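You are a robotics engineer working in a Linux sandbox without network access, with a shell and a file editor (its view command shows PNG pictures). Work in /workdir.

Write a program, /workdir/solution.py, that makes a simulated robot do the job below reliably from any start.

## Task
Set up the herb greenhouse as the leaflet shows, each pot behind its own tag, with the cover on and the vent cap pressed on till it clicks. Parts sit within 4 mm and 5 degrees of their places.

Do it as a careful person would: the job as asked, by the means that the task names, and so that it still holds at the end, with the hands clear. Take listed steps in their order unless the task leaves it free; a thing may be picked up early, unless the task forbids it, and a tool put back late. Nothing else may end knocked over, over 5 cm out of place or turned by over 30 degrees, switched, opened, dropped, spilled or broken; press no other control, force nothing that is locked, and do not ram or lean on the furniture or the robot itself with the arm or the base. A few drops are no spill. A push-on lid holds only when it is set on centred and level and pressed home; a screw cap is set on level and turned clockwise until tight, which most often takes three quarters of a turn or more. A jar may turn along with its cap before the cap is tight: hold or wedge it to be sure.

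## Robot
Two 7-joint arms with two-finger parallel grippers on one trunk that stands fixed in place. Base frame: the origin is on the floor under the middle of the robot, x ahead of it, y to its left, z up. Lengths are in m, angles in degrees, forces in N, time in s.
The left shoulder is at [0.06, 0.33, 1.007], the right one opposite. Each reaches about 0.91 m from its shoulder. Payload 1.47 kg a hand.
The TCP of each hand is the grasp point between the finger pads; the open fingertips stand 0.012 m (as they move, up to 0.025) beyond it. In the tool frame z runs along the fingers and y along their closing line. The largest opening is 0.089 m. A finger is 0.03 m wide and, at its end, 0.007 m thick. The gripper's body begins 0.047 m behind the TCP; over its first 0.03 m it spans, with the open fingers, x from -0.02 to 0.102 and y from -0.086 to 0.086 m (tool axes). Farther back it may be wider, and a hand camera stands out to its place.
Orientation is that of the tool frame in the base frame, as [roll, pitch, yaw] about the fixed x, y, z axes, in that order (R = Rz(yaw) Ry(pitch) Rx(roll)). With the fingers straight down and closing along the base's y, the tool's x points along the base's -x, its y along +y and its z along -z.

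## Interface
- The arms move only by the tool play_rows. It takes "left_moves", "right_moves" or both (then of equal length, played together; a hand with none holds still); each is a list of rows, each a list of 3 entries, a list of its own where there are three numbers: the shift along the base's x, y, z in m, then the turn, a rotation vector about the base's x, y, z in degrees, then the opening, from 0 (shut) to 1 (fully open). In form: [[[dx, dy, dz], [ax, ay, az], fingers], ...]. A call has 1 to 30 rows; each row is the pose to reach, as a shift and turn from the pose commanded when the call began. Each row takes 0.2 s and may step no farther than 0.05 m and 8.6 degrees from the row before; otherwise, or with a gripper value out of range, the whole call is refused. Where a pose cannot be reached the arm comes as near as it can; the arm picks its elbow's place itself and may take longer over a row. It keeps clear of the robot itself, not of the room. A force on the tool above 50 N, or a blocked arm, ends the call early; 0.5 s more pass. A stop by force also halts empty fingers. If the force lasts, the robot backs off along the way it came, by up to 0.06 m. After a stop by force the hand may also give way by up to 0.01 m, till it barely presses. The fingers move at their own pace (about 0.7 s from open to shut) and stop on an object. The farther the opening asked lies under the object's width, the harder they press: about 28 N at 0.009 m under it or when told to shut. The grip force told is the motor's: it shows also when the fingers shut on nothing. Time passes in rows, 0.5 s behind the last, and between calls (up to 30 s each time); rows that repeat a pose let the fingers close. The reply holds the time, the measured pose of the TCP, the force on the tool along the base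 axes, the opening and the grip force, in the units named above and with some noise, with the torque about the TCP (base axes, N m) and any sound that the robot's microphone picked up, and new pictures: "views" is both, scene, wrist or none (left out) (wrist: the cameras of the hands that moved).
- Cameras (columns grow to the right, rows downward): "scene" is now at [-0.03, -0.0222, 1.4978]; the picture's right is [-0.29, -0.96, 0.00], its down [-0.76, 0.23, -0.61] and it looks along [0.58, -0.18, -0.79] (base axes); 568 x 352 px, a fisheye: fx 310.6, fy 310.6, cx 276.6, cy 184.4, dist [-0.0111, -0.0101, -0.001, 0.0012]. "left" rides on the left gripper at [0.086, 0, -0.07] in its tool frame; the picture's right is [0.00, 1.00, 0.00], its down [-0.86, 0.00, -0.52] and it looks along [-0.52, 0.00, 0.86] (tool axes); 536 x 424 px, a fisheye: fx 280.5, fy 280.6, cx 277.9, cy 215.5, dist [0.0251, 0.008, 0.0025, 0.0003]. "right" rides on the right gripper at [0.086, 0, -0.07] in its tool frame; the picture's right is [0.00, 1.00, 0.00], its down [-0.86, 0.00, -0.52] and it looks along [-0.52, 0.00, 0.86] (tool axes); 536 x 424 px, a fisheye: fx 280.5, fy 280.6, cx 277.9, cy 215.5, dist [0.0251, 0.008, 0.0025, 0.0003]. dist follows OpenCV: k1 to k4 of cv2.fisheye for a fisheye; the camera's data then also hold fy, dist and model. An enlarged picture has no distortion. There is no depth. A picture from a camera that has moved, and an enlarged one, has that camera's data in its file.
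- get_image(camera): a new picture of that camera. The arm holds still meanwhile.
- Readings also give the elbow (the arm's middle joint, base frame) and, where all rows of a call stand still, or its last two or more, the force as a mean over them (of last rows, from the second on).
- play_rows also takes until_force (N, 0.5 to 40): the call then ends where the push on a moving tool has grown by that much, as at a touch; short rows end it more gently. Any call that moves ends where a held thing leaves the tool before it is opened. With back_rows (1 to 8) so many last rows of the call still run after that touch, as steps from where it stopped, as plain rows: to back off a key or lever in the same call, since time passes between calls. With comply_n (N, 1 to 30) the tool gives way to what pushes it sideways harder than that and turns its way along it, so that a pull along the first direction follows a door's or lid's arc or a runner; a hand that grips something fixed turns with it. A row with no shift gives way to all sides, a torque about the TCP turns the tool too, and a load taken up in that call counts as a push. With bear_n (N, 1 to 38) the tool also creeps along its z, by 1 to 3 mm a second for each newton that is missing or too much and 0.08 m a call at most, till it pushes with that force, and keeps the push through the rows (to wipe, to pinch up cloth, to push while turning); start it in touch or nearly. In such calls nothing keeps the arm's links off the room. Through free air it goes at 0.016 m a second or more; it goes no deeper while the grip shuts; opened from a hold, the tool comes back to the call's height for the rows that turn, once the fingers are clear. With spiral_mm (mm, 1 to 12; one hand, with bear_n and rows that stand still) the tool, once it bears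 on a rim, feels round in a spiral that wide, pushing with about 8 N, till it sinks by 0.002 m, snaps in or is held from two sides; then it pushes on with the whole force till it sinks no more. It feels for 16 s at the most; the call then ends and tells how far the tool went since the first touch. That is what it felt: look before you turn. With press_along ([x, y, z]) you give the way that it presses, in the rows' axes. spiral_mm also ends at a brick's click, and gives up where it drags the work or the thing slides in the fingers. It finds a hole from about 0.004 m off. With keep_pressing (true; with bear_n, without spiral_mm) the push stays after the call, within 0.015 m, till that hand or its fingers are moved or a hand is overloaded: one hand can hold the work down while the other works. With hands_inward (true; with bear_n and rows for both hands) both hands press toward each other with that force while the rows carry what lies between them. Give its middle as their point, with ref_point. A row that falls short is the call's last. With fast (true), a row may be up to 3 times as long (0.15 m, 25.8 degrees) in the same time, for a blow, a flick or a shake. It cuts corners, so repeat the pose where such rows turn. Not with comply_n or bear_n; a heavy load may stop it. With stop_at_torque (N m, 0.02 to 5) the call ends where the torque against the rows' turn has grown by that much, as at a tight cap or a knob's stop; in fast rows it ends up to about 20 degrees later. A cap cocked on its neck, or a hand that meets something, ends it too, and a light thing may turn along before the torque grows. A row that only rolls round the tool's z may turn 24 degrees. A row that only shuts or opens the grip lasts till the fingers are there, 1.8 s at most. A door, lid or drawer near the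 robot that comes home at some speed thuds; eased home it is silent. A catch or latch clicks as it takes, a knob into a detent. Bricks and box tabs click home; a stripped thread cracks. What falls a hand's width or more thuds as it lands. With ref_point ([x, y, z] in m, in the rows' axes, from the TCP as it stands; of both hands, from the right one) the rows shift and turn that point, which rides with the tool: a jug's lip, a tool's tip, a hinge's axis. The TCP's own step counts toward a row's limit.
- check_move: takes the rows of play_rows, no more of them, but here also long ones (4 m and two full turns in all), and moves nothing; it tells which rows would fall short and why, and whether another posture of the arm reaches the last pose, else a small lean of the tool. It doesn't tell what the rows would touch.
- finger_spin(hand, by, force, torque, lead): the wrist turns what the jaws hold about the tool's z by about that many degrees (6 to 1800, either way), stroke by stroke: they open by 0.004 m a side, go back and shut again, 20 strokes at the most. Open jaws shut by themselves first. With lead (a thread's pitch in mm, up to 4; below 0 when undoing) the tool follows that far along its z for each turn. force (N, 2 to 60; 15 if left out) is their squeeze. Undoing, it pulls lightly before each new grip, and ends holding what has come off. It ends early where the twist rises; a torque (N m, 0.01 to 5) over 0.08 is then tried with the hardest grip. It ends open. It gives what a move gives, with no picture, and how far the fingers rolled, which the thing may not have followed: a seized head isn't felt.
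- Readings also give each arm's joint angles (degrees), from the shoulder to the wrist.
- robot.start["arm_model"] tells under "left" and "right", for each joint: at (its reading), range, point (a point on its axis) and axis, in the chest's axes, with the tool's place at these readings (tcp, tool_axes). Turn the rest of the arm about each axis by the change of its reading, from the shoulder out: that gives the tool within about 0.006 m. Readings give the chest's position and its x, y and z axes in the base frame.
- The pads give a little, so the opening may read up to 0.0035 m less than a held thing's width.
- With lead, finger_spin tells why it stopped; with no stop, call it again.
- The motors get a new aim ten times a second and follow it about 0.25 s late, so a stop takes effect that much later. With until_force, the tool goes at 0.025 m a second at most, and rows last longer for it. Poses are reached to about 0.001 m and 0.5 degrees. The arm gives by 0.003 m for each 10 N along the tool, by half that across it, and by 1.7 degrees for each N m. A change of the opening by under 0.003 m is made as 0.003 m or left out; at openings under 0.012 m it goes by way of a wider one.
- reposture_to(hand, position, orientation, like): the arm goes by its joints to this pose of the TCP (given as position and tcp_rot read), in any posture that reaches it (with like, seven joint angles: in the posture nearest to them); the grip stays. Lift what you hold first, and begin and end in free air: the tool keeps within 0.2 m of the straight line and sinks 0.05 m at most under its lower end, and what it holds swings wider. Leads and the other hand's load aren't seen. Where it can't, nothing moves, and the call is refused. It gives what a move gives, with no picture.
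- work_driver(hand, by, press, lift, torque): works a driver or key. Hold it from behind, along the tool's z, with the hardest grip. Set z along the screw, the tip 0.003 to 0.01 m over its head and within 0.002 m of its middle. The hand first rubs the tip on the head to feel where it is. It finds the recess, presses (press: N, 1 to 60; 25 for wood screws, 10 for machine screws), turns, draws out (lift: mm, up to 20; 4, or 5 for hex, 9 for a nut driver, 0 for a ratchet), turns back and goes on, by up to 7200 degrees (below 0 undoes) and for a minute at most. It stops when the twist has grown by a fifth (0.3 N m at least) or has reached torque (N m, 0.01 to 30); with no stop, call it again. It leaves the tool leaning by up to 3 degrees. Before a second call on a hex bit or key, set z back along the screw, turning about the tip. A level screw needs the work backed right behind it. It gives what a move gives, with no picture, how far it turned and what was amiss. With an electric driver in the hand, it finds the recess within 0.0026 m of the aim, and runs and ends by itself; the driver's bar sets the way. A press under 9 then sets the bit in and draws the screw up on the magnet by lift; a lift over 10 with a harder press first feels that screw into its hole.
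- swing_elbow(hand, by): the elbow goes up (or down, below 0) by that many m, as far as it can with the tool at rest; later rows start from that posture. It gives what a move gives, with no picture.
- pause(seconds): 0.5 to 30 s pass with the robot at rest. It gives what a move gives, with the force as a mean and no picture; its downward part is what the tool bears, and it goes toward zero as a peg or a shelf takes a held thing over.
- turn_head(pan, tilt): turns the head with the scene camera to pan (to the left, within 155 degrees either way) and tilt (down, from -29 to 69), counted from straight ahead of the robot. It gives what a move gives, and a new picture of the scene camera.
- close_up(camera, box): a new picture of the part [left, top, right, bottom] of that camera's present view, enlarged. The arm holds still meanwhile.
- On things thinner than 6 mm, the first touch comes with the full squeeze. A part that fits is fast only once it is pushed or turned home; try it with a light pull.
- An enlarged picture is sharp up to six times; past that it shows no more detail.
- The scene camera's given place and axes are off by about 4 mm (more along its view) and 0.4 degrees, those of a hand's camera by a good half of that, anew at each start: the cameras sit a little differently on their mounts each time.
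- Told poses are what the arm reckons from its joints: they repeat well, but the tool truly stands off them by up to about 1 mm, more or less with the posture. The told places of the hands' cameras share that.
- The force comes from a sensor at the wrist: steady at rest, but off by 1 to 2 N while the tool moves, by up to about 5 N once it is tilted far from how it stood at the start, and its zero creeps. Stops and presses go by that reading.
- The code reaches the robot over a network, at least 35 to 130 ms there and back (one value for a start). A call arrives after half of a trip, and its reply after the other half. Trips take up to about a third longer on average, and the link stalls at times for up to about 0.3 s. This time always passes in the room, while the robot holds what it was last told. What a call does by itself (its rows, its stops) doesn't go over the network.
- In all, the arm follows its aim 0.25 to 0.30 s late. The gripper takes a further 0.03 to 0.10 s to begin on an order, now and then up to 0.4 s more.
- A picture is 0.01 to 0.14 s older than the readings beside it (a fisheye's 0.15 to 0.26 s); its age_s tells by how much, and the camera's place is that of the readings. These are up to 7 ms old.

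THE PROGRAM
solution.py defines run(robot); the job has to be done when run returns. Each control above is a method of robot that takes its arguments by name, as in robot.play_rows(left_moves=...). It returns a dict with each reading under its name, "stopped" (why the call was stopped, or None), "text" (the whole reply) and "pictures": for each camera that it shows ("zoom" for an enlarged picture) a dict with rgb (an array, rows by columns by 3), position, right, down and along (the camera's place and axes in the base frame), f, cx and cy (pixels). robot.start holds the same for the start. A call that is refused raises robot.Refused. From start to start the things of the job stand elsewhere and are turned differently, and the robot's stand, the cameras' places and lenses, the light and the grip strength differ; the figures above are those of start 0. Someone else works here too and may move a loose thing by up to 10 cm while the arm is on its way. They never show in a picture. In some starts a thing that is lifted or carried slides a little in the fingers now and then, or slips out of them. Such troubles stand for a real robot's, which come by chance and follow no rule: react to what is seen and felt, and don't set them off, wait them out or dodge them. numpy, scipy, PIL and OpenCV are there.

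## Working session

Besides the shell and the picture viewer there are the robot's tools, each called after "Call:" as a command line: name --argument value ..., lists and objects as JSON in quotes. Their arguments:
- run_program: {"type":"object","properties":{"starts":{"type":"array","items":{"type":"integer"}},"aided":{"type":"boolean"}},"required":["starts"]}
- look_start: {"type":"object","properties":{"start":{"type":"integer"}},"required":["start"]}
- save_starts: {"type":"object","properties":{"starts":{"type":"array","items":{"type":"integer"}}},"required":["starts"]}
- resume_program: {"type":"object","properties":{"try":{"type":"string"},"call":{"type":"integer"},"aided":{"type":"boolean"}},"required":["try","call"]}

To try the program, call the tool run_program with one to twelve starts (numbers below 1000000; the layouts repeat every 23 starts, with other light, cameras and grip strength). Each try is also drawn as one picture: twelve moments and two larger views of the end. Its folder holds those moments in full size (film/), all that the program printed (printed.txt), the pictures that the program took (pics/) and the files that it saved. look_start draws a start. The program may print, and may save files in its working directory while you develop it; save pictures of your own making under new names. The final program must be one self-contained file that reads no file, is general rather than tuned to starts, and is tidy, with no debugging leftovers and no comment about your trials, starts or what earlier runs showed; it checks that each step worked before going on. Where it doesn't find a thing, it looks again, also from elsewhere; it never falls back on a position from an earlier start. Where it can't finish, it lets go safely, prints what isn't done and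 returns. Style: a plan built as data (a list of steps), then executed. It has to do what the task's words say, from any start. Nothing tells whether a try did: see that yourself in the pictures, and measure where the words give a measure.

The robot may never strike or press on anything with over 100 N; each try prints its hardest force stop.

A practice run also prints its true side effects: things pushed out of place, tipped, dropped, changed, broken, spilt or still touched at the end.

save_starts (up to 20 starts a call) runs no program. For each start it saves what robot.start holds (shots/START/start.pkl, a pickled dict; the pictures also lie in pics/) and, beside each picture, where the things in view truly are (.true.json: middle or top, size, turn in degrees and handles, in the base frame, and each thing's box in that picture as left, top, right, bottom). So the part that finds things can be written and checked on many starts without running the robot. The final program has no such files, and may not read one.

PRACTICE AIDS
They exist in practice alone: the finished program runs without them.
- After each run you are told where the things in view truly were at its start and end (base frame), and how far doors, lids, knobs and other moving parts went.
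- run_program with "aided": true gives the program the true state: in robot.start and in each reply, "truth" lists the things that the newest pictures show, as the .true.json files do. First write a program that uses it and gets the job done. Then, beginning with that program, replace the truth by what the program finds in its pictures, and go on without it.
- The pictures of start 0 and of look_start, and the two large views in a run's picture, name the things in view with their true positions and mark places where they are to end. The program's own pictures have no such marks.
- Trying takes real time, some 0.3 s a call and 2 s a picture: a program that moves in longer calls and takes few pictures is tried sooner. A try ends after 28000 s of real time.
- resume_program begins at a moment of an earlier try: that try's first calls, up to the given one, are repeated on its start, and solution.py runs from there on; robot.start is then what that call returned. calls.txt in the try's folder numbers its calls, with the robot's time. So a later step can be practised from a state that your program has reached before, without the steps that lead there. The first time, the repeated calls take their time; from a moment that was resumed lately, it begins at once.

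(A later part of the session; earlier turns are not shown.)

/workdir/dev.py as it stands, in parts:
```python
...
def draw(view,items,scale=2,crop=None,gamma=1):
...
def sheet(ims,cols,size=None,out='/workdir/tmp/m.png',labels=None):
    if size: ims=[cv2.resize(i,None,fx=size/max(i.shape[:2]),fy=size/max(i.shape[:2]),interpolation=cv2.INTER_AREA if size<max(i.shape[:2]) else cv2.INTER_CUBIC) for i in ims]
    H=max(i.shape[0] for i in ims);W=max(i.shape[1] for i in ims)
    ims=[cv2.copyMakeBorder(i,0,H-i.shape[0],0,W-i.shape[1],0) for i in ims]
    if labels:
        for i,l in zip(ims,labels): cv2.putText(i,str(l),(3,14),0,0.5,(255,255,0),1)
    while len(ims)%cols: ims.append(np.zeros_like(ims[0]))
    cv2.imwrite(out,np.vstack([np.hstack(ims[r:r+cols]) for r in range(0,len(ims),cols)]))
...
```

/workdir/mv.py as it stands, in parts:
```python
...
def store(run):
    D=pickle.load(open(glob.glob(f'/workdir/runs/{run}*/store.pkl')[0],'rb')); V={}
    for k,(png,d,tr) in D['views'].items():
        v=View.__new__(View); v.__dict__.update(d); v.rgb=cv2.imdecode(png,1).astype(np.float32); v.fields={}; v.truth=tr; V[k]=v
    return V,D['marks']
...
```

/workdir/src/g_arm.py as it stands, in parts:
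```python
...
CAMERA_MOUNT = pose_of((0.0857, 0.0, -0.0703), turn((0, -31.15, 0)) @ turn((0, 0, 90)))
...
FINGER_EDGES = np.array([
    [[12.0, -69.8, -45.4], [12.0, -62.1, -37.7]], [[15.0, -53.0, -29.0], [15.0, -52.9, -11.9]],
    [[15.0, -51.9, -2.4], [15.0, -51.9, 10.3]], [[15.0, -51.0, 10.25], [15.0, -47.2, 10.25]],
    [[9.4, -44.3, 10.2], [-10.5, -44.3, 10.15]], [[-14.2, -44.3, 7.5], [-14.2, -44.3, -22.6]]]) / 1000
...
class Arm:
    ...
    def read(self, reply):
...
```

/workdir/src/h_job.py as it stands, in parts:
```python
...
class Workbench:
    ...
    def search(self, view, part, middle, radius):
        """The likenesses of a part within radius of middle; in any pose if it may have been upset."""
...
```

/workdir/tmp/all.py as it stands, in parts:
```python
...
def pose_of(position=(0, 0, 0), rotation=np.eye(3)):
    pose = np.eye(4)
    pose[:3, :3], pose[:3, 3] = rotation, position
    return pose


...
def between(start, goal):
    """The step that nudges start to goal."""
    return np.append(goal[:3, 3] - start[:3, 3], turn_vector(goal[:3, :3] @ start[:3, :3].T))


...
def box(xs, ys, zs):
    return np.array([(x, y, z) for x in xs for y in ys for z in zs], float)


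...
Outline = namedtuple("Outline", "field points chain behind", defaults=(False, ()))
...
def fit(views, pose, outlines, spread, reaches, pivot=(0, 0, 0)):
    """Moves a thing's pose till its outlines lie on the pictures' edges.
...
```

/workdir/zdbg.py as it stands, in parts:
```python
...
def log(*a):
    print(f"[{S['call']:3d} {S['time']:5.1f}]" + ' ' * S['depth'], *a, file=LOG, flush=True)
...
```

```bash
cd /workdir && grep -h calibrate runs/046_start140/log.txt | head; grep -v '\] *\. [lr] ' runs/046_start140/log.txt | cut -c1-170 | sed -n 1,135p
```

```text
[ 11  28.9] calibrate 0.87 [-0.2  1.2  0.8 -0.2  0.  -0. ]
[ 14  32.2] calibrate 0.88 [-0.3  1.   0.7 -0.2  0.1 -0.1]
[ 17  35.1] calibrate 0.98 [-0.2  0.8  0.6 -0.3  0.1 -0.1]
[ 36  67.7]  calibrate 0.83 [-1.1  0.4 -1.8 -0.  -0.1  0.1]
[ 39  71.1]  calibrate 0.93 [-1.1  0.3 -1.7 -0.  -0.2  0.1]
[  7   9.0] search trough 0.99 rest 0 [704.1  59.6 740. ] y-9.9 t0.0 | err [11.1  3.6  0. ] yaw 0.1 true tilt 0
[  7   9.0] search trough 0.94 rest 0 [701.4  55.5 740. ] y-9.9 t0.0 | err [ 8.4 -0.5  0. ] yaw 0.1 true tilt 0
[  7   9.0] search trough 0.51 rest 0 [568.2 484.9 740. ] y-0.4 t0.0 | err [-124.8  428.9    0. ] yaw 9.6 true tilt 0
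[  7   9.0] search trough 0.48 rest 0 [ 564.1 -381.8  740. ] y-0.2 t0.0 | err [-128.9 -437.8    0. ] yaw 9.8 true tilt 0
[  7   9.0] search sage pot 0.80 rest 0 [598.9 297.8 745. ] y0.0 t0.0 | err [13.9  7.8 -5. ] yaw 0.0 true tilt 0
[  7   9.0] search sage pot 0.13 rest 0 [698.6 -49.4 745. ] y0.0 t0.0 | err [ 113.6 -339.4   -5. ] yaw 0.0 true tilt 0
[  7   9.0] search sage pot 0.82 rest 0 [599.2 297.8 745. ] y0.0 t0.0 | err [14.2  7.8 -5. ] yaw 0.0 true tilt 0
[  7   9.0] search sage pot 0.10 rest 0 [ 576.1 -348.4  745. ] y0.0 t0.0 | err [  -8.9 -638.4   -5. ] yaw 0.0 true tilt 0
[  7   9.0] search chives pot 0.89 rest 0 [778.  282.8 745. ] y0.0 t0.0 | err [18.   7.8 -5. ] yaw 0.0 true tilt 0
[  7   9.0] search chives pot 0.07 rest 0 [699.5 -53.1 745. ] y0.0 t0.0 | err [ -60.5 -328.1   -5. ] yaw 0.0 true tilt 0
[  7   9.0] search chives pot 0.89 rest 0 [778.3 282.9 745. ] y0.0 t0.0 | err [18.3  7.9 -5. ] yaw 0.0 true tilt 0
[  7   9.0] search chives pot 0.07 rest 0 [ 608.4 -370.9  745. ] y0.0 t0.0 | err [-151.6 -645.9   -5. ] yaw 0.0 true tilt 0
[  7   9.0] search basil pot 0.72 rest 0 [690.9 297.9 745. ] y0.0 t0.0 | err [15.9  7.9 -5. ] yaw 0.0 true tilt 0
[  7   9.0] search basil pot 0.13 rest 0 [ 681.6 -180.1  745. ] y0.0 t0.0 | err [   6.6 -470.1   -5. ] yaw 0.0 true tilt 0
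[  7   9.0] search basil pot 0.72 rest 0 [691.2 298.  745. ] y0.0 t0.0 | err [16.2  8.  -5. ] yaw 0.0 true tilt 0
[  7   9.0] search basil pot 0.06 rest 0 [ 719.3 -384.6  745. ] y0.0 t0.0 | err [  44.3 -674.6   -5. ] yaw 0.0 true tilt 0
[  7   9.0] search cap 0.30 rest 0 [835.4 296.1 745. ] y0.0 t0.0 | err [260.4 -93.9  -5. ] yaw 0.0 true tilt 0
[  7   9.0] search cap 0.25 rest 0 [643.3 -55.3 745. ] y0.0 t0.0 | err [  68.3 -445.3   -5. ] yaw 0.0 true tilt 0
[  7   9.0] search cap 0.62 rest 0 [586.9 397.9 745. ] y0.0 t0.0 | err [11.9  7.9 -5. ] yaw 0.0 true tilt 0
[  7   9.0] search cap 0.16 rest 0 [ 600.1 -235.   745. ] y0.0 t0.0 | err [  25.1 -625.    -5. ] yaw 0.0 true tilt 0
[  7   9.0] search sage tag 0.21 rest 0 [621.6 -52.7 750. ] y-11.2 t0.0 | err [ -78.4 -442.7    0. ] yaw -11.2 true tilt 0
[  7   9.0] search sage tag 0.25 rest 0 [ 657.9 -135.6  750. ] y-90.2 t0.0 | err [ -42.1 -525.6    0. ] yaw 89.8 true tilt 0
[  7   9.0] search sage tag 0.97 rest 0 [713.4 397.8 750. ] y1.0 t0.0 | err [13.4  7.8  0. ] yaw 1.0 true tilt 0
[  7   9.0] search sage tag 0.11 rest 0 [ 494.5 -520.6  750. ] y-76.9 t0.0 | err [-205.5 -910.6    0. ] yaw -76.9 true tilt 0
[  7   9.0] search chives tag 0.18 rest 0 [620.4 296.1 750. ] y-28.3 t0.0 | err [-14.6 -93.9   0. ] yaw -28.3 true tilt 0
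[  7   9.0] search chives tag 0.26 rest 0 [ 809.4 -165.1  750. ] y-2.2 t0.0 | err [ 174.4 -555.1    0. ] yaw -2.2 true tilt 0
[  7   9.0] search chives tag 0.81 rest 0 [646. 397. 750.] y-1.8 t0.0 | err [11.  7.  0.] yaw -1.8 true tilt 0
[  7   9.0] search chives tag 0.24 rest 0 [ 806.6 -233.6  750. ] y-2.2 t0.0 | err [ 171.6 -623.6    0. ] yaw -2.2 true tilt 0
[  7   9.0] search basil tag 0.22 rest 0 [669.4 212.7 750. ] y-91.1 t0.0 | err [ -95.6 -177.3    0. ] yaw 88.9 true tilt 0
[  7   9.0] search basil tag 0.21 rest 0 [636.  -76.7 750. ] y74.6 t0.0 | err [-129.  -466.7    0. ] yaw 74.6 true tilt 0
[  7   9.0] search basil tag 0.82 rest 0 [775.2 396.5 750. ] y-3.2 t0.0 | err [10.2  6.5  0. ] yaw -3.2 true tilt 0
[  7   9.0] search basil tag 0.16 rest 0 [ 770.2 -540.3  750. ] y-75.9 t0.0 | err [   5.2 -930.3    0. ] yaw -75.9 true tilt 0
[  7   9.0] search cover 0.48 rest 0 [687.9  64.2 745. ] y-9.9 t0.0 | err [-14.1 398.2  -4.5] yaw 82.1 true tilt 0
[  7   9.0] search cover 0.86 rest 0 [ 712.7 -333.8  745. ] y87.9 t0.0 | err [10.7  0.2 -4.5] yaw -0.1 true tilt 0
[  7   9.0] search cover 0.44 rest 0 [525.2 360.5 745. ] y-89.9 t0.0 | err [-176.8  694.5   -4.5] yaw 2.1 true tilt 0
[  7   9.0] search cover 0.78 rest 0 [ 712.8 -333.4  745. ] y-92.0 t0.0 | err [10.8  0.6 -4.5] yaw -0.0 true tilt 0
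[  7   9.0] search deck 0.24 rest 0 [733.   76.3 765. ] y-9.8 t0.0 | err [ 27.  279.3   0. ] yaw 82.2 true tilt 0
[  7   9.0] search deck 0.97 rest 0 [ 715.3 -201.3  765. ] y88.1 t0.0 | err [9.3 1.7 0. ] yaw 0.1 true tilt 0
[  7   9.0] search deck 0.24 rest 1 [732.  400.4 748. ] y90.1 t0.0 | err [ 26.  603.4 -17. ] yaw 2.1 true tilt 0
[  7   9.0] search deck 0.44 rest 0 [ 711.2 -266.4  765. ] y-91.8 t0.0 | err [  5.2 -63.4   0. ] yaw 0.2 true tilt 0
[ 11  28.9] calibrate 0.87 [-0.2  1.2  0.8 -0.2  0.  -0. ]
[ 12  28.9] search trough 0.91 rest 0 [692.2  53.7 740. ] y-9.7 t0.0 | err [-0.8 -2.3  0. ] yaw 0.3 true tilt 0
[ 14  32.2] calibrate 0.88 [-0.3  1.   0.7 -0.2  0.1 -0.1]
[ 15  32.2] search sage pot 0.87 rest 0 [585.6 289.8 750. ] y0.0 t0.0 | err [ 0.6 -0.2  0. ] yaw 0.0 true tilt 0
[ 17  35.1] calibrate 0.98 [-0.2  0.8  0.6 -0.3  0.1 -0.1]
[ 18  35.1] search chives pot 1.00 rest 0 [760.3 275.3 750. ] y0.0 t0.0 | err [0.3 0.3 0. ] yaw 0.0 true tilt 0
[ 20  37.6] search basil pot 0.97 rest 0 [675.5 289.9 750. ] y0.0 t0.0 | err [ 0.5 -0.1  0. ] yaw 0.0 true tilt 0
[ 22  40.2] search cap 1.00 rest 0 [576.6 390.1 750. ] y0.0 t0.0 | err [1.6 0.1 0. ] yaw 0.0 true tilt 0
[ 22  40.2] way up [576.6 390.1 750. ] y0.0 t0.0 | err [1.6 0.1 0. ] yaw 0.0 true tilt 0
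[ 24  42.7] search sage tag 0.90 rest 0 [699.8 390.  750. ] y-0.7 t0.0 | err [-0.2  0.   0. ] yaw -0.7 true tilt 0
[ 26  44.8] search chives tag 0.98 rest 0 [635.1 390.  750. ] y-0.8 t0.0 | err [ 0.1 -0.   0. ] yaw -0.8 true tilt 0
[ 28  47.4] search basil tag 0.98 rest 0 [765.3 390.1 750. ] y-0.3 t0.0 | err [0.3 0.1 0. ] yaw -0.3 true tilt 0
[ 30  52.6] search cover 0.58 rest 0 [ 701.8 -334.   753.7] y-92.4 t0.0 | err [-0.2  0.   4.2] yaw -0.4 true tilt 0
[ 32  55.2] search deck 1.00 rest 0 [ 707.3 -204.2  769.6] y87.9 t0.0 | err [ 1.3 -1.2  4.6] yaw -0.1 true tilt 0
[ 32  55.2] === PUT deck
[ 36  67.7]  calibrate 0.83 [-1.1  0.4 -1.8 -0.  -0.1  0.1]
[ 37  67.7]  search trough 0.99 rest 0 [692.8  55.8 740. ] y-9.5 t0.0 | err [-0.2 -0.2  0. ] yaw 0.5 true tilt 0
[ 39  71.1]  calibrate 0.93 [-1.1  0.3 -1.7 -0.  -0.2  0.1]
[ 40  71.1]  search deck 1.00 rest 0 [ 705.5 -202.9  765. ] y88.2 t0.0 | err [-0.5  0.1  0. ] yaw 0.2 true tilt 0
[ 40  71.1]  TAKE deck seat 0.22 r [88.2 20.   0.   0. ] -> [692.8  55.8 793.7] y-9.5 t0.0
[ 42  76.5]  take deck sup 1.00 seen 0.98 moved [ 0.3 -0.1  0.6  0.   0.  -0. ] | err [-0.2  0.   0.6] yaw 0.1 true tilt 0
[ 42  76.5]     check sup 1.00 seen 0.97
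[ 48  90.6]  load(1) deck sup 0.97 seen 0.96 moved [-0.2  0.1  0.1 -0.1 -0.   0.1] | err [-0.4  0.6 -0.1] yaw -0.2 true tilt 0
[ 48  90.6]  trough trough sup 1.00 seen 0.44 moved [-1.1 -0.5  0.   0.   0.   0. ] | err [-1.3 -0.7  0. ] yaw 0.5 true tilt 0
[ 51  94.9]  load(1) deck sup 0.98 seen 0.96 moved [-0.1  0.  -0.1  0.  -0.1 -0. ] | err [-0.1  0.3  0.5] yaw 0.4 true tilt 0
[ 52  96.8]  trim deck [0.85, 0.84, 1.09]
[ 53  97.8]  trim left [0.39, 0.34, 0.97] calls 1
[ 54 100.5]  let go deck over seat [ 0.6  0.3 -0.6]
[ 57 103.4] seated deck sup 0.97 seen 1.00 moved [ 0.8  0.3 -1.1 -0.1  0.2  0.1] | err [-0.3  0.1 -0.4] yaw -0.4 true tilt 0
[ 57 103.4] === PUT sage pot
[ 59 107.2]  search sage pot 0.82 rest 0 [584.6 290.4 750. ] y0.0 t0.0 | err [-0.4  0.4  0. ] yaw 0.0 true tilt 0
[ 59 107.2]  TAKE sage pot seat 0.92 r [60. 35.  0.  0.] -> [694.6 -23.2 753.7] y5.5 t0.0
[ 61 109.5]  take sage pot sup 0.81 seen 1.00 moved [ 0.1 -0.9 -0.2  0.   0.   0. ] | err [-0.3 -0.5 -0.2] yaw 0.0 true tilt 0
[ 61 109.5]     check sup 0.99 seen 1.00
[ 67 124.3]  load(1) sage pot sup 0.93 seen 0.79 moved [-0.   0.4 -0.9  0.2  0.1  0.7] | err [-0.3  0.4 -0.9] yaw 0.0 true tilt 0
[ 67 124.3]  trough trough sup 0.93 seen 0.67 moved [-0.4 -0.8  0.   0.   0.  -0. ] | err [-0.5 -1.   0. ] yaw 0.5 true tilt 0
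[ 67 124.3]  seat deck sup 1.00 seen 0.67 moved [-0.4 -0.2  0.   0.   0.   0. ] 
[ 70 128.8]  load(1) sage pot sup 1.00 seen 0.82 moved [ 0.2 -0.3  0.5 -0.2  0.  -0.1] | err [-0.6  0.1  0.4] yaw 0.0 true tilt 0
[ 70 128.8]  seat deck sup 0.00 seen 0.00 moved [0. 0. 0. 0. 0. 0.] 
[ 71 130.4]  trim sage pot [0.58, 0.38, 0.27]
[ 71 130.4]  trim left [0.58, 0.38, 0.27] calls 0
[ 72 135.2]  let go sage pot over seat [ 0.1 -0.2  3.5]
[ 75 138.2] seated sage pot sup 0.99 seen 1.00 moved [ 0.2 -0.3 -0.  -0.   0.1 -0.3] | err [-0.5  0.3 -0.3] yaw 0.0 true tilt 0
[ 75 138.2] === PUT chives pot
[ 79 148.8]  search chives pot 1.00 rest 0 [760.3 275.1 750. ] y0.0 t0.0 | err [0.3 0.1 0. ] yaw 0.0 true tilt 0
[ 79 148.8]  TAKE chives pot seat 0.26 l [-60.  25.   0.   0.] -> [707.1  53.5 753.7] y5.5 t0.0
[ 81 152.3]  take chives pot sup 0.94 seen 1.00 moved [0.6 0.5 2.2 0.  0.  0. ] | err [0.9 0.7 2.2] yaw 0.0 true tilt 0
[ 81 152.3]     check sup 1.00 seen 1.00
[ 86 164.0]  load(1) chives pot sup 0.94 seen 0.79 moved [ 0.3  0.7 -0.9  0.9 -0.1 -0.4] | err [1.2 0.  1.9] yaw 0.0 true tilt 0
[ 86 164.0]   search trough 0.92 rest 0 [694.7  53.6 740. ] y-9.8 t0.0 | err [ 1.7 -2.4  0. ] yaw 0.2 true tilt 0
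[ 86 164.0]  trough trough sup 0.76 seen 0.77 moved [ 2.3 -2.   0.   0.   0.  -0.3] | err [ 1.8 -2.4 -0. ] yaw 0.2 true tilt 0
[ 86 164.0]  seat deck sup 1.00 seen 0.96 moved [ 2.  -0.3  0.   0.   0.   0. ] 
[ 89 168.6]  load(1) chives pot sup 0.93 seen 0.80 moved [ 0.2 -1.1  1.2 -1.  -0.3 -0.4] | err [ 0.9 -0.4  2.4] yaw 0.0 true tilt 1
[ 89 168.6]  seat deck sup 1.00 seen 0.21 moved [-0.7  0.3  0.   0.   0.   0. ] 
[ 90 170.3]  trim chives pot [0.18, 0.69, 0.6]
[ 90 170.3]  trim left [0.18, 0.69, 0.6] calls 0
[ 91 174.9]  let go chives pot over seat [0.8 0.1 6.8]
[ 94 177.8] seated chives pot sup 0.92 seen 1.00 moved [ 0.3  0.4  2.6  0.  -0.2 -0.1] | err [ 1.3 -0.4  2.3] yaw 0.0 true tilt 0
[ 94 177.8] === PUT basil pot
[ 96 181.1]  search basil pot 0.98 rest 0 [675.8 290.  750. ] y0.0 t0.0 | err [ 0.8 -0.   0. ] yaw 0.0 true tilt 0
[ 96 181.1]  TAKE basil pot seat 0.49 l [-60.  30.   0.   0.] -> [722.  130.1 753.7] y5.5 t0.0
[ 98 184.8]  take basil pot sup 0.82 seen 1.00 moved [-0.1  0.7  1.8  0.   0.   0. ] | err [0.7 0.7 1.8] yaw 0.0 true tilt 0
[ 98 184.8]     check sup 1.00 seen 1.00
[103 195.3]  load(1) basil pot sup 0.94 seen 0.80 moved [ 0.6 -0.7 -0.2 -0.5 -0.4 -0.5] | err [1.1 0.4 2.4] yaw 0.0 true tilt 0
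[103 195.3]   search trough 0.93 rest 0 [694.   52.6 740. ] y-9.9 t0.0 | err [ 1.  -3.4  0. ] yaw 0.1 true tilt 0
[103 195.3]  trough trough sup 0.63 seen 0.78 moved [-0.3 -2.   0.   0.   0.  -0.3] | err [ 1.2 -2.8 -0. ] yaw 0.2 true tilt 0
[103 195.3]  seat deck sup 1.00 seen 0.78 moved [-0.1  0.3  0.   0.   0.   0. ] 
[106 200.0]  load(1) basil pot sup 0.92 seen 0.82 moved [-0.1  0.3  0.6  0.4 -0.1 -0.3] | err [ 0.8 -0.4  3.5] yaw 0.0 true tilt 1
[106 200.0]  seat deck sup 1.00 seen 0.12 moved [-0.4 -0.1  0.   0.   0.   0. ] 
[107 201.7]  trim basil pot [0.47, 0.25, 0.4]
[107 201.7]  trim left [0.47, 0.25, 0.4] calls 0
[108 206.3]  let go basil pot over seat [0.1 0.  7.1]
[111 209.2] seated basil pot sup 0.99 seen 1.00 moved [ 0.6 -0.2  2.8 -0.4 -0.5  0.3] | err [ 1.2 -0.5  2.5] yaw 0.0 true tilt 0
[111 209.2] === LOOK OVER
[112 209.2]  seated sage pot sup 0.77 seen 1.00 moved [-0.6 -0.8  2.1  0.  -0.2  0.1] | err [ 0.5 -0.3  1.8] yaw 0.0 true tilt 0
[113 209.2]  seated chives pot sup 0.96 seen 1.00 moved [ 0.4  0.1  2.4  0.1 -0.2 -0.4] | err [ 0.4 -0.6  2.1] yaw 0.0 true tilt 0
[114 209.2]  seated basil pot sup 1.00 seen 1.00 moved [ 0.6 -0.1  2.9 -0.3 -0.5  0.1] | err [ 1.2 -0.5  2.6] yaw 0.0 true tilt 0
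[114 209.2] === PUT sage tag
[116 213.1]  search sage tag 0.98 rest 0 [700.3 390.  750. ] y-0.2 t0.0 | err [ 0.3 -0.   0. ] yaw -0.2 true tilt 0
[116 213.1]  TAKE sage tag seat 0.09 l [-0.2 20.   0.   0. ] -> [646.7 -15.2 782.2] y-9.5 t0.0
[118 215.1]  take sage tag sup 0.91 seen 0.86 moved [ 0.9 -0.8  2.7  0.   0.   0.1] | err [ 1.2 -0.8  2.7] yaw -0.1 true tilt 0
[118 215.1]     check sup 0.98 seen 0.87
[124 230.5]  load(13) sage tag sup 0.77 seen 0.54 moved [ 0.6 -1.3  0.5 -0.3 -0.4 -2.6] | err [ 0.8 -1.1  3.5] yaw -2.9 true tilt 1
[124 230.5]   search trough 0.64 rest 0 [695.   53.4 740. ] y-9.7 t0.0 | err [ 2.  -2.6  0. ] yaw 0.3 true tilt 0
[124 230.5]  trough trough sup 0.59 seen 0.91 moved [ 0.6 -2.1  0.   0.   0.  -0.3] | err [ 2.1 -2.6 -0. ] yaw 0.2 true tilt 0
[124 230.5]  seat deck sup 1.00 seen 1.00 moved [-0.8 -0.8  0.   0.   0.   0. ] 
[126 233.0]  load(1) sage tag sup 0.95 seen 0.60 moved [-0.2 -0.8 -0.1 -0.4  0.2  0.8] | err [ 0.1 -1.4  2.7] yaw 0.2 true tilt 0
[126 233.0]  seat deck sup 0.71 seen 0.73 moved [-0.7 -0.4  0.   0.   0.   0. ] 
[128 235.0]  load(1) sage tag sup 0.90 seen 0.60 moved [ 0.  -0.1  0.1 -0.2 -0.   0.1] | err [ 0.3 -1.2  3.1] yaw -0.2 true tilt 0
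[128 235.0]  seat deck sup 0.84 seen 0.62 moved [-0.1 -0.5  0.   0.   0.   0. ] 
[129 236.7]  trim sage tag [0.3, 0.47, 0.41]
[129 236.7]  trim left [0.3, 0.47, 0.41] calls 0
[131 239.8]  load(13) sage tag sup 0.61 seen 0.53 moved [-0.3 -0.3 11.7 -1.3  7.3  1.1] | err [-0.5 -1.  15. ] yaw 1.2 true tilt 0
[131 239.8]  seat deck sup 0.70 seen 0.38 moved [-0.4  0.   0.   0.   0.   0. ] 
[153 271.0]  TROUBLE in put the sage tag does not go down on its seat
```

```bash
cd /workdir && cat mv.py; for d in runs/04[56]_*; do echo -n "$d "; grep -h calibrate $d/log.txt | sed 's/.*calibrate//' | tr '\n' ' ' | cut -c1-200; echo; done
```

```text
"""mv.py RUN cols size [filters]: overlays of logged fits"""
from dev import *
def store(run):
    D=pickle.load(open(glob.glob(f'/workdir/runs/{run}*/store.pkl')[0],'rb')); V={}
    for k,(png,d,tr) in D['views'].items():
        v=View.__new__(View); v.__dict__.update(d); v.rgb=cv2.imdecode(png,1).astype(np.float32); v.fields={}; v.truth=tr; V[k]=v
    return V,D['marks']
if __name__=='__main__':
    V,M=store(sys.argv[1]); ims=[];lab=[]
    for label,k,pose,outl,bl in M:
        name=f'#{k}: {label}'
        if len(sys.argv)>4 and not any(all(b in name for b in a.split('+')) for a in sys.argv[4:]): continue
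        v=copy(V[k]); v.blockers=bl
        ims.append(draw(v,[(pose,[Outline(*o) for o in outl])],2 if v.rgb.shape[1]<600 else 1,crop=120)); lab.append(name)
    sheet(ims,int(sys.argv[2]),int(sys.argv[3]),labels=lab)
runs/045_start100  0.99 [-0.1 -0.7 -0.8 -0.1 -0.1  0.1]  0.95 [ 0.2 -1.  -1.6 -0.1  0.   0.1] 

runs/045_start101  0.97 [ 1.8 -0.6 -2.  -0.3  0.1  0.2]  0.98 [-2.   0.6  1.9 -0.  -0.  -0. ] 

runs/045_start102  1.00 [-1.1 -1.2  0.9  0.2  0.  -0.1]  1.00 [-0.6  0.4 -0.6 -0.2  0.   0. ] 

runs/045_start103  0.94 [-1.6  2.8 -0.6 -0.1 -0.1 -0.1]  0.89 [ 0.2  0.6  0.3 -0.1 -0.1  0.1]  0.84 [ 0.2  0.6  0.3 -0.1 -0.1  0.1]  0.98 [ 0.2  0.6  0.4 -0.  -0.1  0.1] 

runs/045_start115  0.97 [ 0.2 -1.1 -2.7  0.1 -0.  -0.1]  0.91 [-0.5  0.3  1.  -0.2  0.   0.1] 

runs/045_start116  0.93 [ 2.8  1.2 -2.2 -0.1  0.1 -0. ]  0.95 [ 0.3 -0.3 -3.9 -0.1 -0.2  0.1] 

runs/045_start117  0.84 [-2.1  0.6  1.2 -0.1 -0.1 -0.1]  0.87 [-2.   0.5  1.3 -0.2 -0.2 -0.1]  0.99 [-1.8  0.4  1.3 -0.1 -0.3 -0.1]  0.85 [ 1.1 -0.2 -4.5  0.2 -0.1 -0.1]  0.96 [ 1.  -0.2 -4.4  0.2 -0.1 -0.1] 

runs/045_start118  0.91 [ 1.3  0.8 -3.  -0.2 -0.  -0. ]  0.84 [ 1.7 -0.7 -3.5  0.2 -0.  -0.1]  0.94 [ 1.7 -0.7 -3.6  0.3 -0.  -0.1] 

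runs/045_start119  0.94 [-2.9  1.5  0.2 -0.2 -0.1 -0.1]  0.98 [ 1.1 -0.8 -2.1 -0.   0.   0.1] 

runs/045_start120  0.92 [ 0.6 -0.9 -1.1  0.   0.1 -0. ]  0.92 [ 2.6 -0.6 -6.4 -0.   0.1  0.1] 

runs/045_start121  0.86 [-1.8 -0.   5.8 -0.2 -0.   0.1]  0.80 [-1.8 -0.   5.8 -0.2 -0.   0.1]  0.94 [-1.7 -0.   5.8 -0.3 -0.   0.1]  0.84 [-1.7 -1.7  2.   0.  -0.   0. ]  0.88 [-1.7 -1.7  2.   0.  -0.   0. ]  0.87 [-1.

runs/045_start99  0.95 [ 1.4  0.2 -1.4 -0.2  0.1  0. ]  0.89 [ 1.5 -0.3 -0.7 -0.1  0.2  0.1]  0.95 [ 1.4 -0.3 -0.9 -0.   0.3  0.1] 

runs/046_start120  0.91 [ 0.6 -0.9 -1.1  0.   0.1 -0. ]  0.91 [ 2.6 -0.6 -6.4 -0.   0.1  0.1] 

runs/046_start122  0.94 [-1.3  1.4 -0.3 -0.1 -0.   0. ]  0.83 [-3.6  2.3  3.7 -0.1  0.   0.1]  0.91 [-3.6  2.3  3.8 -0.1  0.   0.1] 

runs/046_start123  1.00 [ 1.6  1.  -5.2 -0.2 -0.   0. ]  0.95 [ 1.4  0.4 -2.6 -0.1 -0.   0. ] 

runs/046_start124  0.95 [-0.4  0.1 -0.2 -0.1  0.1 -0. ]  0.93 [-0.4 -1.1 -4.2  0.1 -0.   0.1] 

runs/046_start125  0.99 [-1.3  0.1  1.1 -0.1 -0.  -0. ]  0.98 [-1.2  1.8 -0.7 -0.2 -0.1 -0. ] 

runs/046_start126  0.92 [-1.9  0.7 -2.2 -0.1 -0.1  0.1]  0.86 [-0.1  1.9  0.6 -0.  -0.1 -0.1]  0.85 [-0.1  1.9  0.6 -0.  -0.1 -0.1]  0.98 [-0.1  1.6  0.7 -0.1 -0.1 -0.2] 

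runs/046_start138  0.95 [ 2.9 -0.1 -3.4  0.   0.1 -0.1]  0.95 [ 1.1 -0.5 -1.  -0.1  0.   0.1] 

runs/046_start139  0.91 [-1.4 -2.2 -0.   0.1 -0.   0.1]  0.91 [-0.1  0.1 -1.3 -0.2 -0.   0.1] 

runs/046_start140  0.87 [-0.2  1.2  0.8 -0.2  0.  -0. ]  0.88 [-0.3  1.   0.7 -0.2  0.1 -0.1]  0.98 [-0.2  0.8  0.6 -0.3  0.1 -0.1]  0.83 [-1.1  0.4 -1.8 -0.  -0.1  0.1]  0.93 [-1.1  0.3 -1.7 -0.  -0.2  0.1] 

runs/046_start141  0.92 [ 2.1 -1.7 -2.2 -0.1  0.   0. ]  0.79 [-1.6  0.8  2.1 -0.1 -0.1  0.1]  0.90 [-1.5  0.8  2.1 -0.1 -0.1  0.1]  0.91 [-1.6  0.7  2.3 -0.1 -0.1  0.1] 

runs/046_start142  0.98 [ 0.1 -1.1 -3.6  0.1 -0.1 -0.1]  0.97 [ 4.8  1.5 -5.1 -0.2  0.1 -0. ] 

runs/046_start143  0.89 [ 2.5 -1.3 -3.4  0.1  0.1 -0. ]  0.91 [ 2.4 -1.3 -3.5  0.1  0.1 -0. ]  0.96 [-0.4  3.4 -1.  -0.2  0.1 -0. ] 
```

```bash
cd /workdir && cat dev.py; python3 - <<'E'
import glob,re,numpy as np
for f in sorted(glob.glob('runs/04[0256]*/log.txt'))+sorted(glob.glob('runs/036*/log.txt')):
    L=open(f).read().splitlines(); side=None; R={}
    for l in L:
        m=re.search(r'\. ([lr]) play',l)
        if m: side=m[1]
        m=re.search(r'(load\(\d+\)|take|seated) (?:\w+ )?(cap|pot|tag|deck|cover) sup (\S+).*err \[(.*?)\].*true tilt (\d+)',l)
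        if m and float(m[3])>0.7 and int(m[5])<5:
            R.setdefault((side,m[1][:4],m[2]),[]).append(np.fromstring(m[4],sep=' ')[2])
    print(f.split('/')[1].ljust(13),' '.join(f"{s}.{k[0]}.{p}:{np.median(R[s,k,p]):4.1f}" if (s,k,p) in R else ' '*(len(p)+9) for s,k,p in [('l','take','pot'),('l','load','pot'),('l','take','tag'),('l','load','tag'),('l','take','cap'),('l','load','cap'),('r','take','deck'),('r','load','deck'),('r','load','cover')]))
E
```

```text
import glob,pickle,json,sys
for f in sorted(glob.glob('/workdir/src/*.py')): exec(compile(open(f).read(),f,'exec'))
np.set_printoptions(precision=4,suppress=True,linewidth=170)
def toolpose(r,side): return pose_of(r[side+'_position'],Rotation.from_euler('xyz',r[side+'_tcp_rot'],degrees=True).as_matrix())
def loadpic(f):
    p=json.load(open(f[:-4]+'.json')); p['rgb']=cv2.imread(f)[:,:,::-1].copy(); return p
def draw(view,items,scale=2,crop=None,gamma=1):
    im=(255*(view.rgb[:,:,::-1]/255)**gamma).astype(np.uint8)
    im=cv2.resize(im,None,fx=scale,fy=scale,interpolation=cv2.INTER_CUBIC); allp=[]
    for pose,outlines in items:
        for o in outlines:
            P,N,_=trace(view,pose,o,2.5)
            for p in view.project(place(pose,P)):
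                q=(p+0.5)*scale-0.5; allp.append(q); cv2.circle(im,tuple(int(round(c*16)) for c in q),10,(255,0,255),-1,cv2.LINE_AA,4)
    if crop and allp:
        a=np.maximum(np.min(allp,0)-crop,0).astype(int); b=(np.max(allp,0)+crop).astype(int); im=im[a[1]:b[1],a[0]:b[0]]
    return im
def sheet(ims,cols,size=None,out='/workdir/tmp/m.png',labels=None):
    if size: ims=[cv2.resize(i,None,fx=size/max(i.shape[:2]),fy=size/max(i.shape[:2]),interpolation=cv2.INTER_AREA if size<max(i.shape[:2]) else cv2.INTER_CUBIC) for i in ims]
    H=max(i.shape[0] for i in ims);W=max(i.shape[1] for i in ims)
    ims=[cv2.copyMakeBorder(i,0,H-i.shape[0],0,W-i.shape[1],0) for i in ims]
    if labels:
        for i,l in zip(ims,labels): cv2.putText(i,str(l),(3,14),0,0.5,(255,255,0),1)
    while len(ims)%cols: ims.append(np.zeros_like(ims[0]))
    cv2.imwrite(out,np.vstack([np.hstack(ims[r:r+cols]) for r in range(0,len(ims),cols)]))
def observe(views,pose,outlines,reach=2):
    """edge rays: list of (view idx, outline idx, model points, normals, measured pixels)"""
    out=[]
    for j,v in enumerate(views):
        for i,o in enumerate(outlines):
            P,N,_=trace(v,pose,o,2.5)
            if len(P)==0: continue
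            px=v.project(place(pose,P)); off,fall=find_edges(v.field(o.field),px,N,reach); k=fall>0.05
            if k.any(): out.append((j,i,P[k],N[k],(px+N*off[:,None])[k]))
    return out
def ps(p): return f'{p[:3,3]*1000} yaw {yaw_of(p):.2f} tilt {tilt_of(p):.2f}'
040_start57   l.t.pot:-0.2 l.l.pot:-0.4                                                     r.t.deck: 0.4 r.l.deck: 0.0               
040_start70   l.t.pot: 0.0 l.l.pot: 0.4 l.t.tag:-0.5 l.l.tag:-0.3 l.t.cap: 1.3 l.l.cap: 0.0 r.t.deck: 1.0 r.l.deck: 1.4 r.l.cover:-0.3
040_start71   l.t.pot:-1.0 l.l.pot:-1.1 l.t.tag:-1.6 l.l.tag:-1.1 l.t.cap: 0.3 l.l.cap:-1.1 r.t.deck: 0.5 r.l.deck: 1.0 r.l.cover: 0.1
040_start73   l.t.pot:-1.1 l.l.pot:-1.9 l.t.tag:-2.1 l.l.tag:-2.3 l.t.cap:-0.2 l.l.cap:-1.1 r.t.deck: 0.5 r.l.deck: 0.9 r.l.cover:-0.8
040_start74   l.t.pot:-0.8 l.l.pot:-0.8 l.t.tag:-1.4 l.l.tag:-1.3 l.t.cap: 0.5 l.l.cap:-0.1 r.t.deck: 1.1 r.l.deck: 0.6 r.l.cover:-0.2
040_start75   l.t.pot:-0.9 l.l.pot:-1.2 l.t.tag:-1.3 l.l.tag:-1.8 l.t.cap:-0.7 l.l.cap:-1.2 r.t.deck: 1.0 r.l.deck: 0.8 r.l.cover: 0.1
042_start57   l.t.pot:-0.3 l.l.pot:-0.4 l.t.tag:-1.0 l.l.tag:-0.4 l.t.cap: 0.6 l.l.cap: 0.0 r.t.deck: 0.4               r.l.cover:-2.0
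042_start73   l.t.pot:-1.4 l.l.pot: 0.2 l.t.tag:-2.3 l.l.tag:-3.2 l.t.cap:-0.6 l.l.cap:-2.0 r.t.deck: 0.5 r.l.deck: 0.7 r.l.cover:-1.0
042_start95   l.t.pot: 0.5 l.l.pot: 0.3                                                     r.t.deck: 1.3 r.l.deck: 1.7               
042_start96   l.t.pot:-0.2 l.l.pot: 0.1                                                     r.t.deck: 0.5 r.l.deck: 0.8               
042_start97   l.t.pot: 0.4 l.l.pot: 0.5 l.t.tag: 0.0 l.l.tag:-0.1 l.t.cap: 1.1 l.l.cap: 1.2 r.t.deck: 0.2 r.l.deck: 0.6 r.l.cover:-1.2
042_start98   l.t.pot: 0.2 l.l.pot: 0.4 l.t.tag:-0.2 l.l.tag:-0.3 l.t.cap: 0.8 l.l.cap: 0.8 r.t.deck:-0.1 r.l.deck:-0.2 r.l.cover:-1.3
045_start100  l.t.pot:-0.2 l.l.pot: 0.1 l.t.tag:-0.8 l.l.tag:-0.6 l.t.cap: 0.5 l.l.cap:-0.2 r.t.deck: 0.2 r.l.deck: 0.2 r.l.cover:-0.8
045_start101  l.t.pot: 0.3 l.l.pot: 0.4 l.t.tag:-0.5 l.l.tag:-0.1 l.t.cap: 0.8 l.l.cap: 0.0 r.t.deck: 0.5 r.l.deck: 1.1 r.l.cover:-0.2
045_start102  l.t.pot:-1.0 l.l.pot:-0.7 l.t.tag:-1.3 l.l.tag:-1.3                           r.t.deck: 0.5 r.l.deck: 1.3 r.l.cover:-0.6
045_start103  l.t.pot:-0.6 l.l.pot:-0.2 l.t.tag:-1.1 l.l.tag:-0.6 l.t.cap: 0.4 l.l.cap:-0.9 r.t.deck: 0.4 r.l.deck: 0.9 r.l.cover:-1.6
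045_start115  l.t.pot:-0.1 l.l.pot: 0.1 l.t.tag:-0.7 l.l.tag:-0.2 l.t.cap: 0.6 l.l.cap:-0.2 r.t.deck: 0.5 r.l.deck: 1.9 r.l.cover:-0.9
045_start116  l.t.pot:-0.7 l.l.pot:-1.0 l.t.tag:-1.9 l.l.tag:-1.4 l.t.cap: 0.3 l.l.cap: 0.3 r.t.deck: 0.4 r.l.deck: 0.9 r.l.cover:-0.6
045_start117  l.t.pot:-0.5 l.l.pot:-0.1 l.t.tag:-0.9 l.l.tag:-0.7 l.t.cap: 0.5 l.l.cap: 0.1 r.t.deck: 0.5 r.l.deck: 1.4 r.l.cover:-0.4
045_start118  l.t.pot:-0.3 l.l.pot:-0.1 l.t.tag:-0.7 l.l.tag:-0.2 l.t.cap: 0.6 l.l.cap:-0.7 r.t.deck: 0.6 r.l.deck: 1.0 r.l.cover:-0.8
045_start119  l.t.pot:-0.6 l.l.pot:-0.2 l.t.tag:-0.3 l.l.tag:-0.4 l.t.cap: 0.4 l.l.cap:-0.9 r.t.deck: 0.0 r.l.deck:-0.3 r.l.cover:-0.9
045_start120  l.t.pot: 0.0 l.l.pot:-0.2 l.t.tag:-0.8 l.l.tag:-0.5 l.t.cap: 1.0 l.l.cap: 0.0 r.t.deck: 0.3 r.l.deck: 0.5 r.l.cover:-1.1
045_start121  l.t.pot: 0.0 l.l.pot: 0.5 l.t.tag:-1.1 l.l.tag:-0.3 l.t.cap: 0.9 l.l.cap: 0.1 r.t.deck: 0.8 r.l.deck: 0.6 r.l.cover: 0.2
045_start99   l.t.pot: 0.0 l.l.pot: 0.7 l.t.tag:-0.3 l.l.tag:-0.1 l.t.cap: 0.7 l.l.cap:-0.7 r.t.deck:-0.1 r.l.deck: 0.9 r.l.cover:-1.4
046_start120  l.t.pot:-0.2 l.l.pot: 0.1 l.t.tag:-0.5 l.l.tag:-0.6 l.t.cap: 0.6 l.l.cap: 0.3 r.t.deck: 0.0 r.l.deck: 0.6 r.l.cover:-0.4
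046_start122  l.t.pot:-0.3 l.l.pot:-0.2 l.t.tag:-1.1 l.l.tag:-0.5 l.t.cap: 0.7 l.l.cap:-0.3 r.t.deck: 0.7 r.l.deck: 0.9 r.l.cover:-0.4
046_start123  l.t.pot:-0.4 l.l.pot:-0.2 l.t.tag:-1.0 l.l.tag:-1.4 l.t.cap: 0.8 l.l.cap:-0.7 r.t.deck: 0.8 r.l.deck: 1.2 r.l.cover: 0.4
046_start124  l.t.pot: 0.1 l.l.pot: 0.2 l.t.tag:-0.8 l.l.tag:-0.9 l.t.cap: 0.3 l.l.cap: 0.1 r.t.deck: 1.0 r.l.deck: 1.1 r.l.cover: 0.6
046_start125  l.t.pot:-1.0 l.l.pot:-0.7 l.t.tag:-1.3 l.l.tag:-1.3                           r.t.deck: 0.9 r.l.deck: 1.6 r.l.cover:-1.0
046_start126  l.t.pot:-0.1 l.l.pot: 0.1 l.t.tag:-0.9 l.l.tag:-0.7 l.t.cap: 1.1 l.l.cap: 0.0 r.t.deck: 0.6 r.l.deck: 0.6 r.l.cover:-1.0
046_start138  l.t.pot:-0.3 l.l.pot:-0.6 l.t.tag:-0.8 l.l.tag:-0.5 l.t.cap: 0.6 l.l.cap:-0.5 r.t.deck: 0.7 r.l.deck: 0.9 r.l.cover: 0.0
046_start139  l.t.pot:-0.1 l.l.pot: 0.0 l.t.tag:-0.8 l.l.tag:-0.6 l.t.cap: 0.7 l.l.cap: 0.7 r.t.deck: 0.7 r.l.deck: 0.6 r.l.cover:-0.6
046_start140  l.t.pot: 2.0 l.l.pot: 2.4 l.t.tag: 1.8 l.l.tag: 2.7 l.t.cap: 2.6 l.l.cap: 3.7 r.t.deck: 0.6 r.l.deck: 0.2 r.l.cover:-1.7
046_start141  l.t.pot:-1.4 l.l.pot:-1.4 l.t.tag:-2.2 l.l.tag:-1.8 l.t.cap:-0.3 l.l.cap:-1.3 r.t.deck: 1.6 r.l.deck: 2.5 r.l.cover: 0.7
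046_start142  l.t.pot:-0.2 l.l.pot:-0.2 l.t.tag:-0.4 l.l.tag:-0.8 l.t.cap: 0.9 l.l.cap: 0.1 r.t.deck: 0.2 r.l.deck: 0.5 r.l.cover:-1.0
046_start143  l.t.pot:-0.7 l.l.pot:-0.2 l.t.tag:-1.0 l.l.tag:-1.2 l.t.cap: 0.3 l.l.cap:-0.3 r.t.deck: 0.0 r.l.deck: 0.2 r.l.cover:-1.4
036_start48   l.t.pot:-0.3 l.l.pot: 0.2 l.t.tag:-0.3 l.l.tag:-0.3              l.l.cap: 0.6 r.t.deck: 0.4 r.l.deck: 0.9 r.l.cover:-1.1
036_start49   l.t.pot: 0.3 l.l.pot: 0.1 l.t.tag:-1.0 l.l.tag: 0.0              l.l.cap: 0.1 r.t.deck: 0.9 r.l.deck: 2.3 r.l.cover: 0.1
036_start50   l.t.pot: 0.8 l.l.pot: 0.9 l.t.tag:-0.6 l.l.tag:-0.1 l.t.cap: 1.3 l.l.cap: 1.4 r.t.deck: 0.9 r.l.deck: 1.4 r.l.cover: 0.0
036_start51   l.t.pot:-0.1 l.l.pot:-0.2 l.t.tag:-0.8 l.l.tag:-0.9 l.t.cap: 0.6 l.l.cap: 0.0 r.t.deck: 0.8 r.l.deck: 1.0 r.l.cover:-0.5
036_start52   l.t.pot:-1.0 l.l.pot:-1.2 l.t.tag:-1.8 l.l.tag:-1.7              l.l.cap:-1.5 r.t.deck:-0.1 r.l.deck:-1.2 r.l.cover:-2.2
036_start53   l.t.pot:-0.2 l.l.pot: 0.1 l.t.tag:-1.1 l.l.tag:-0.3 l.t.cap: 0.7 l.l.cap: 0.2 r.t.deck: 0.6 r.l.deck: 1.1 r.l.cover: 0.1
036_start54   l.t.pot: 0.4 l.l.pot: 0.5 l.t.tag:-0.1 l.l.tag: 0.5 l.t.cap: 1.2 l.l.cap: 0.3 r.t.deck: 1.5 r.l.deck: 1.5 r.l.cover: 0.5
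036_start55   l.t.pot: 0.0 l.l.pot: 0.1 l.t.tag:-0.3 l.l.tag:-0.3 l.t.cap: 0.7 l.l.cap: 0.6 r.t.deck: 1.1 r.l.deck: 1.8 r.l.cover: 0.2
```

```bash
cd /workdir && cat > tcal.py <<'E'
from mv import *
def cal(run,keys):
    V,M=store(run); ims=[]
    for k in keys:
        v=copy(V[k]); v.blockers=[]
        yield k,v
if __name__=='__main__':
    V,M=store('046_start140')
    ims=[]
    edges = [Outline("dark", e, True) for edge in FINGER_EDGES for e in (edge, edge[::-1] * (1, -1, 1))]
    for k in (11,17):
        v=copy(V[k]); 
        # tool pose from the palm blocker
        b=v.blockers[0]; loc=box((-0.03, 0.035), (-0.05, 0.05), (-0.08, -0.047))
        R=Rotation.align_vectors(b-b.mean(0),loc-loc.mean(0))[0].as_matrix(); T=pose_of(b.mean(0)-R@loc.mean(0),R)
        v.blockers=[]; v.pose=T@CAMERA_MOUNT
        f=fit([v],T,edges,[0.004]*3+[0.2]*3,(0.005,0.002,0.001,0.0005)); print(k,f.support,between(CAMERA_MOUNT,inv(f.pose)@v.pose)*([1000]*3+[1]*3),v.focal,v.middle,v.dist)
        im=draw(v,[(f.pose,edges)],3,gamma=0.6); ims.append(im[500:,100:-100])
    sheet(ims,1)
E
python3 tcal.py
```

```text
11 0.8715277777777776 [-0.2063  1.158   0.7675 -0.156   0.     -0.0084] [280.5 280.6] [277.9 215.5] [0.0251 0.008  0.0025 0.0003]
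17 0.9756944444444445 [-0.1121  1.1504  0.6211 -0.1787  0.048   0.0145] [280.5 280.6] [277.9 215.5] [0.0251 0.008  0.0025 0.0003]
```

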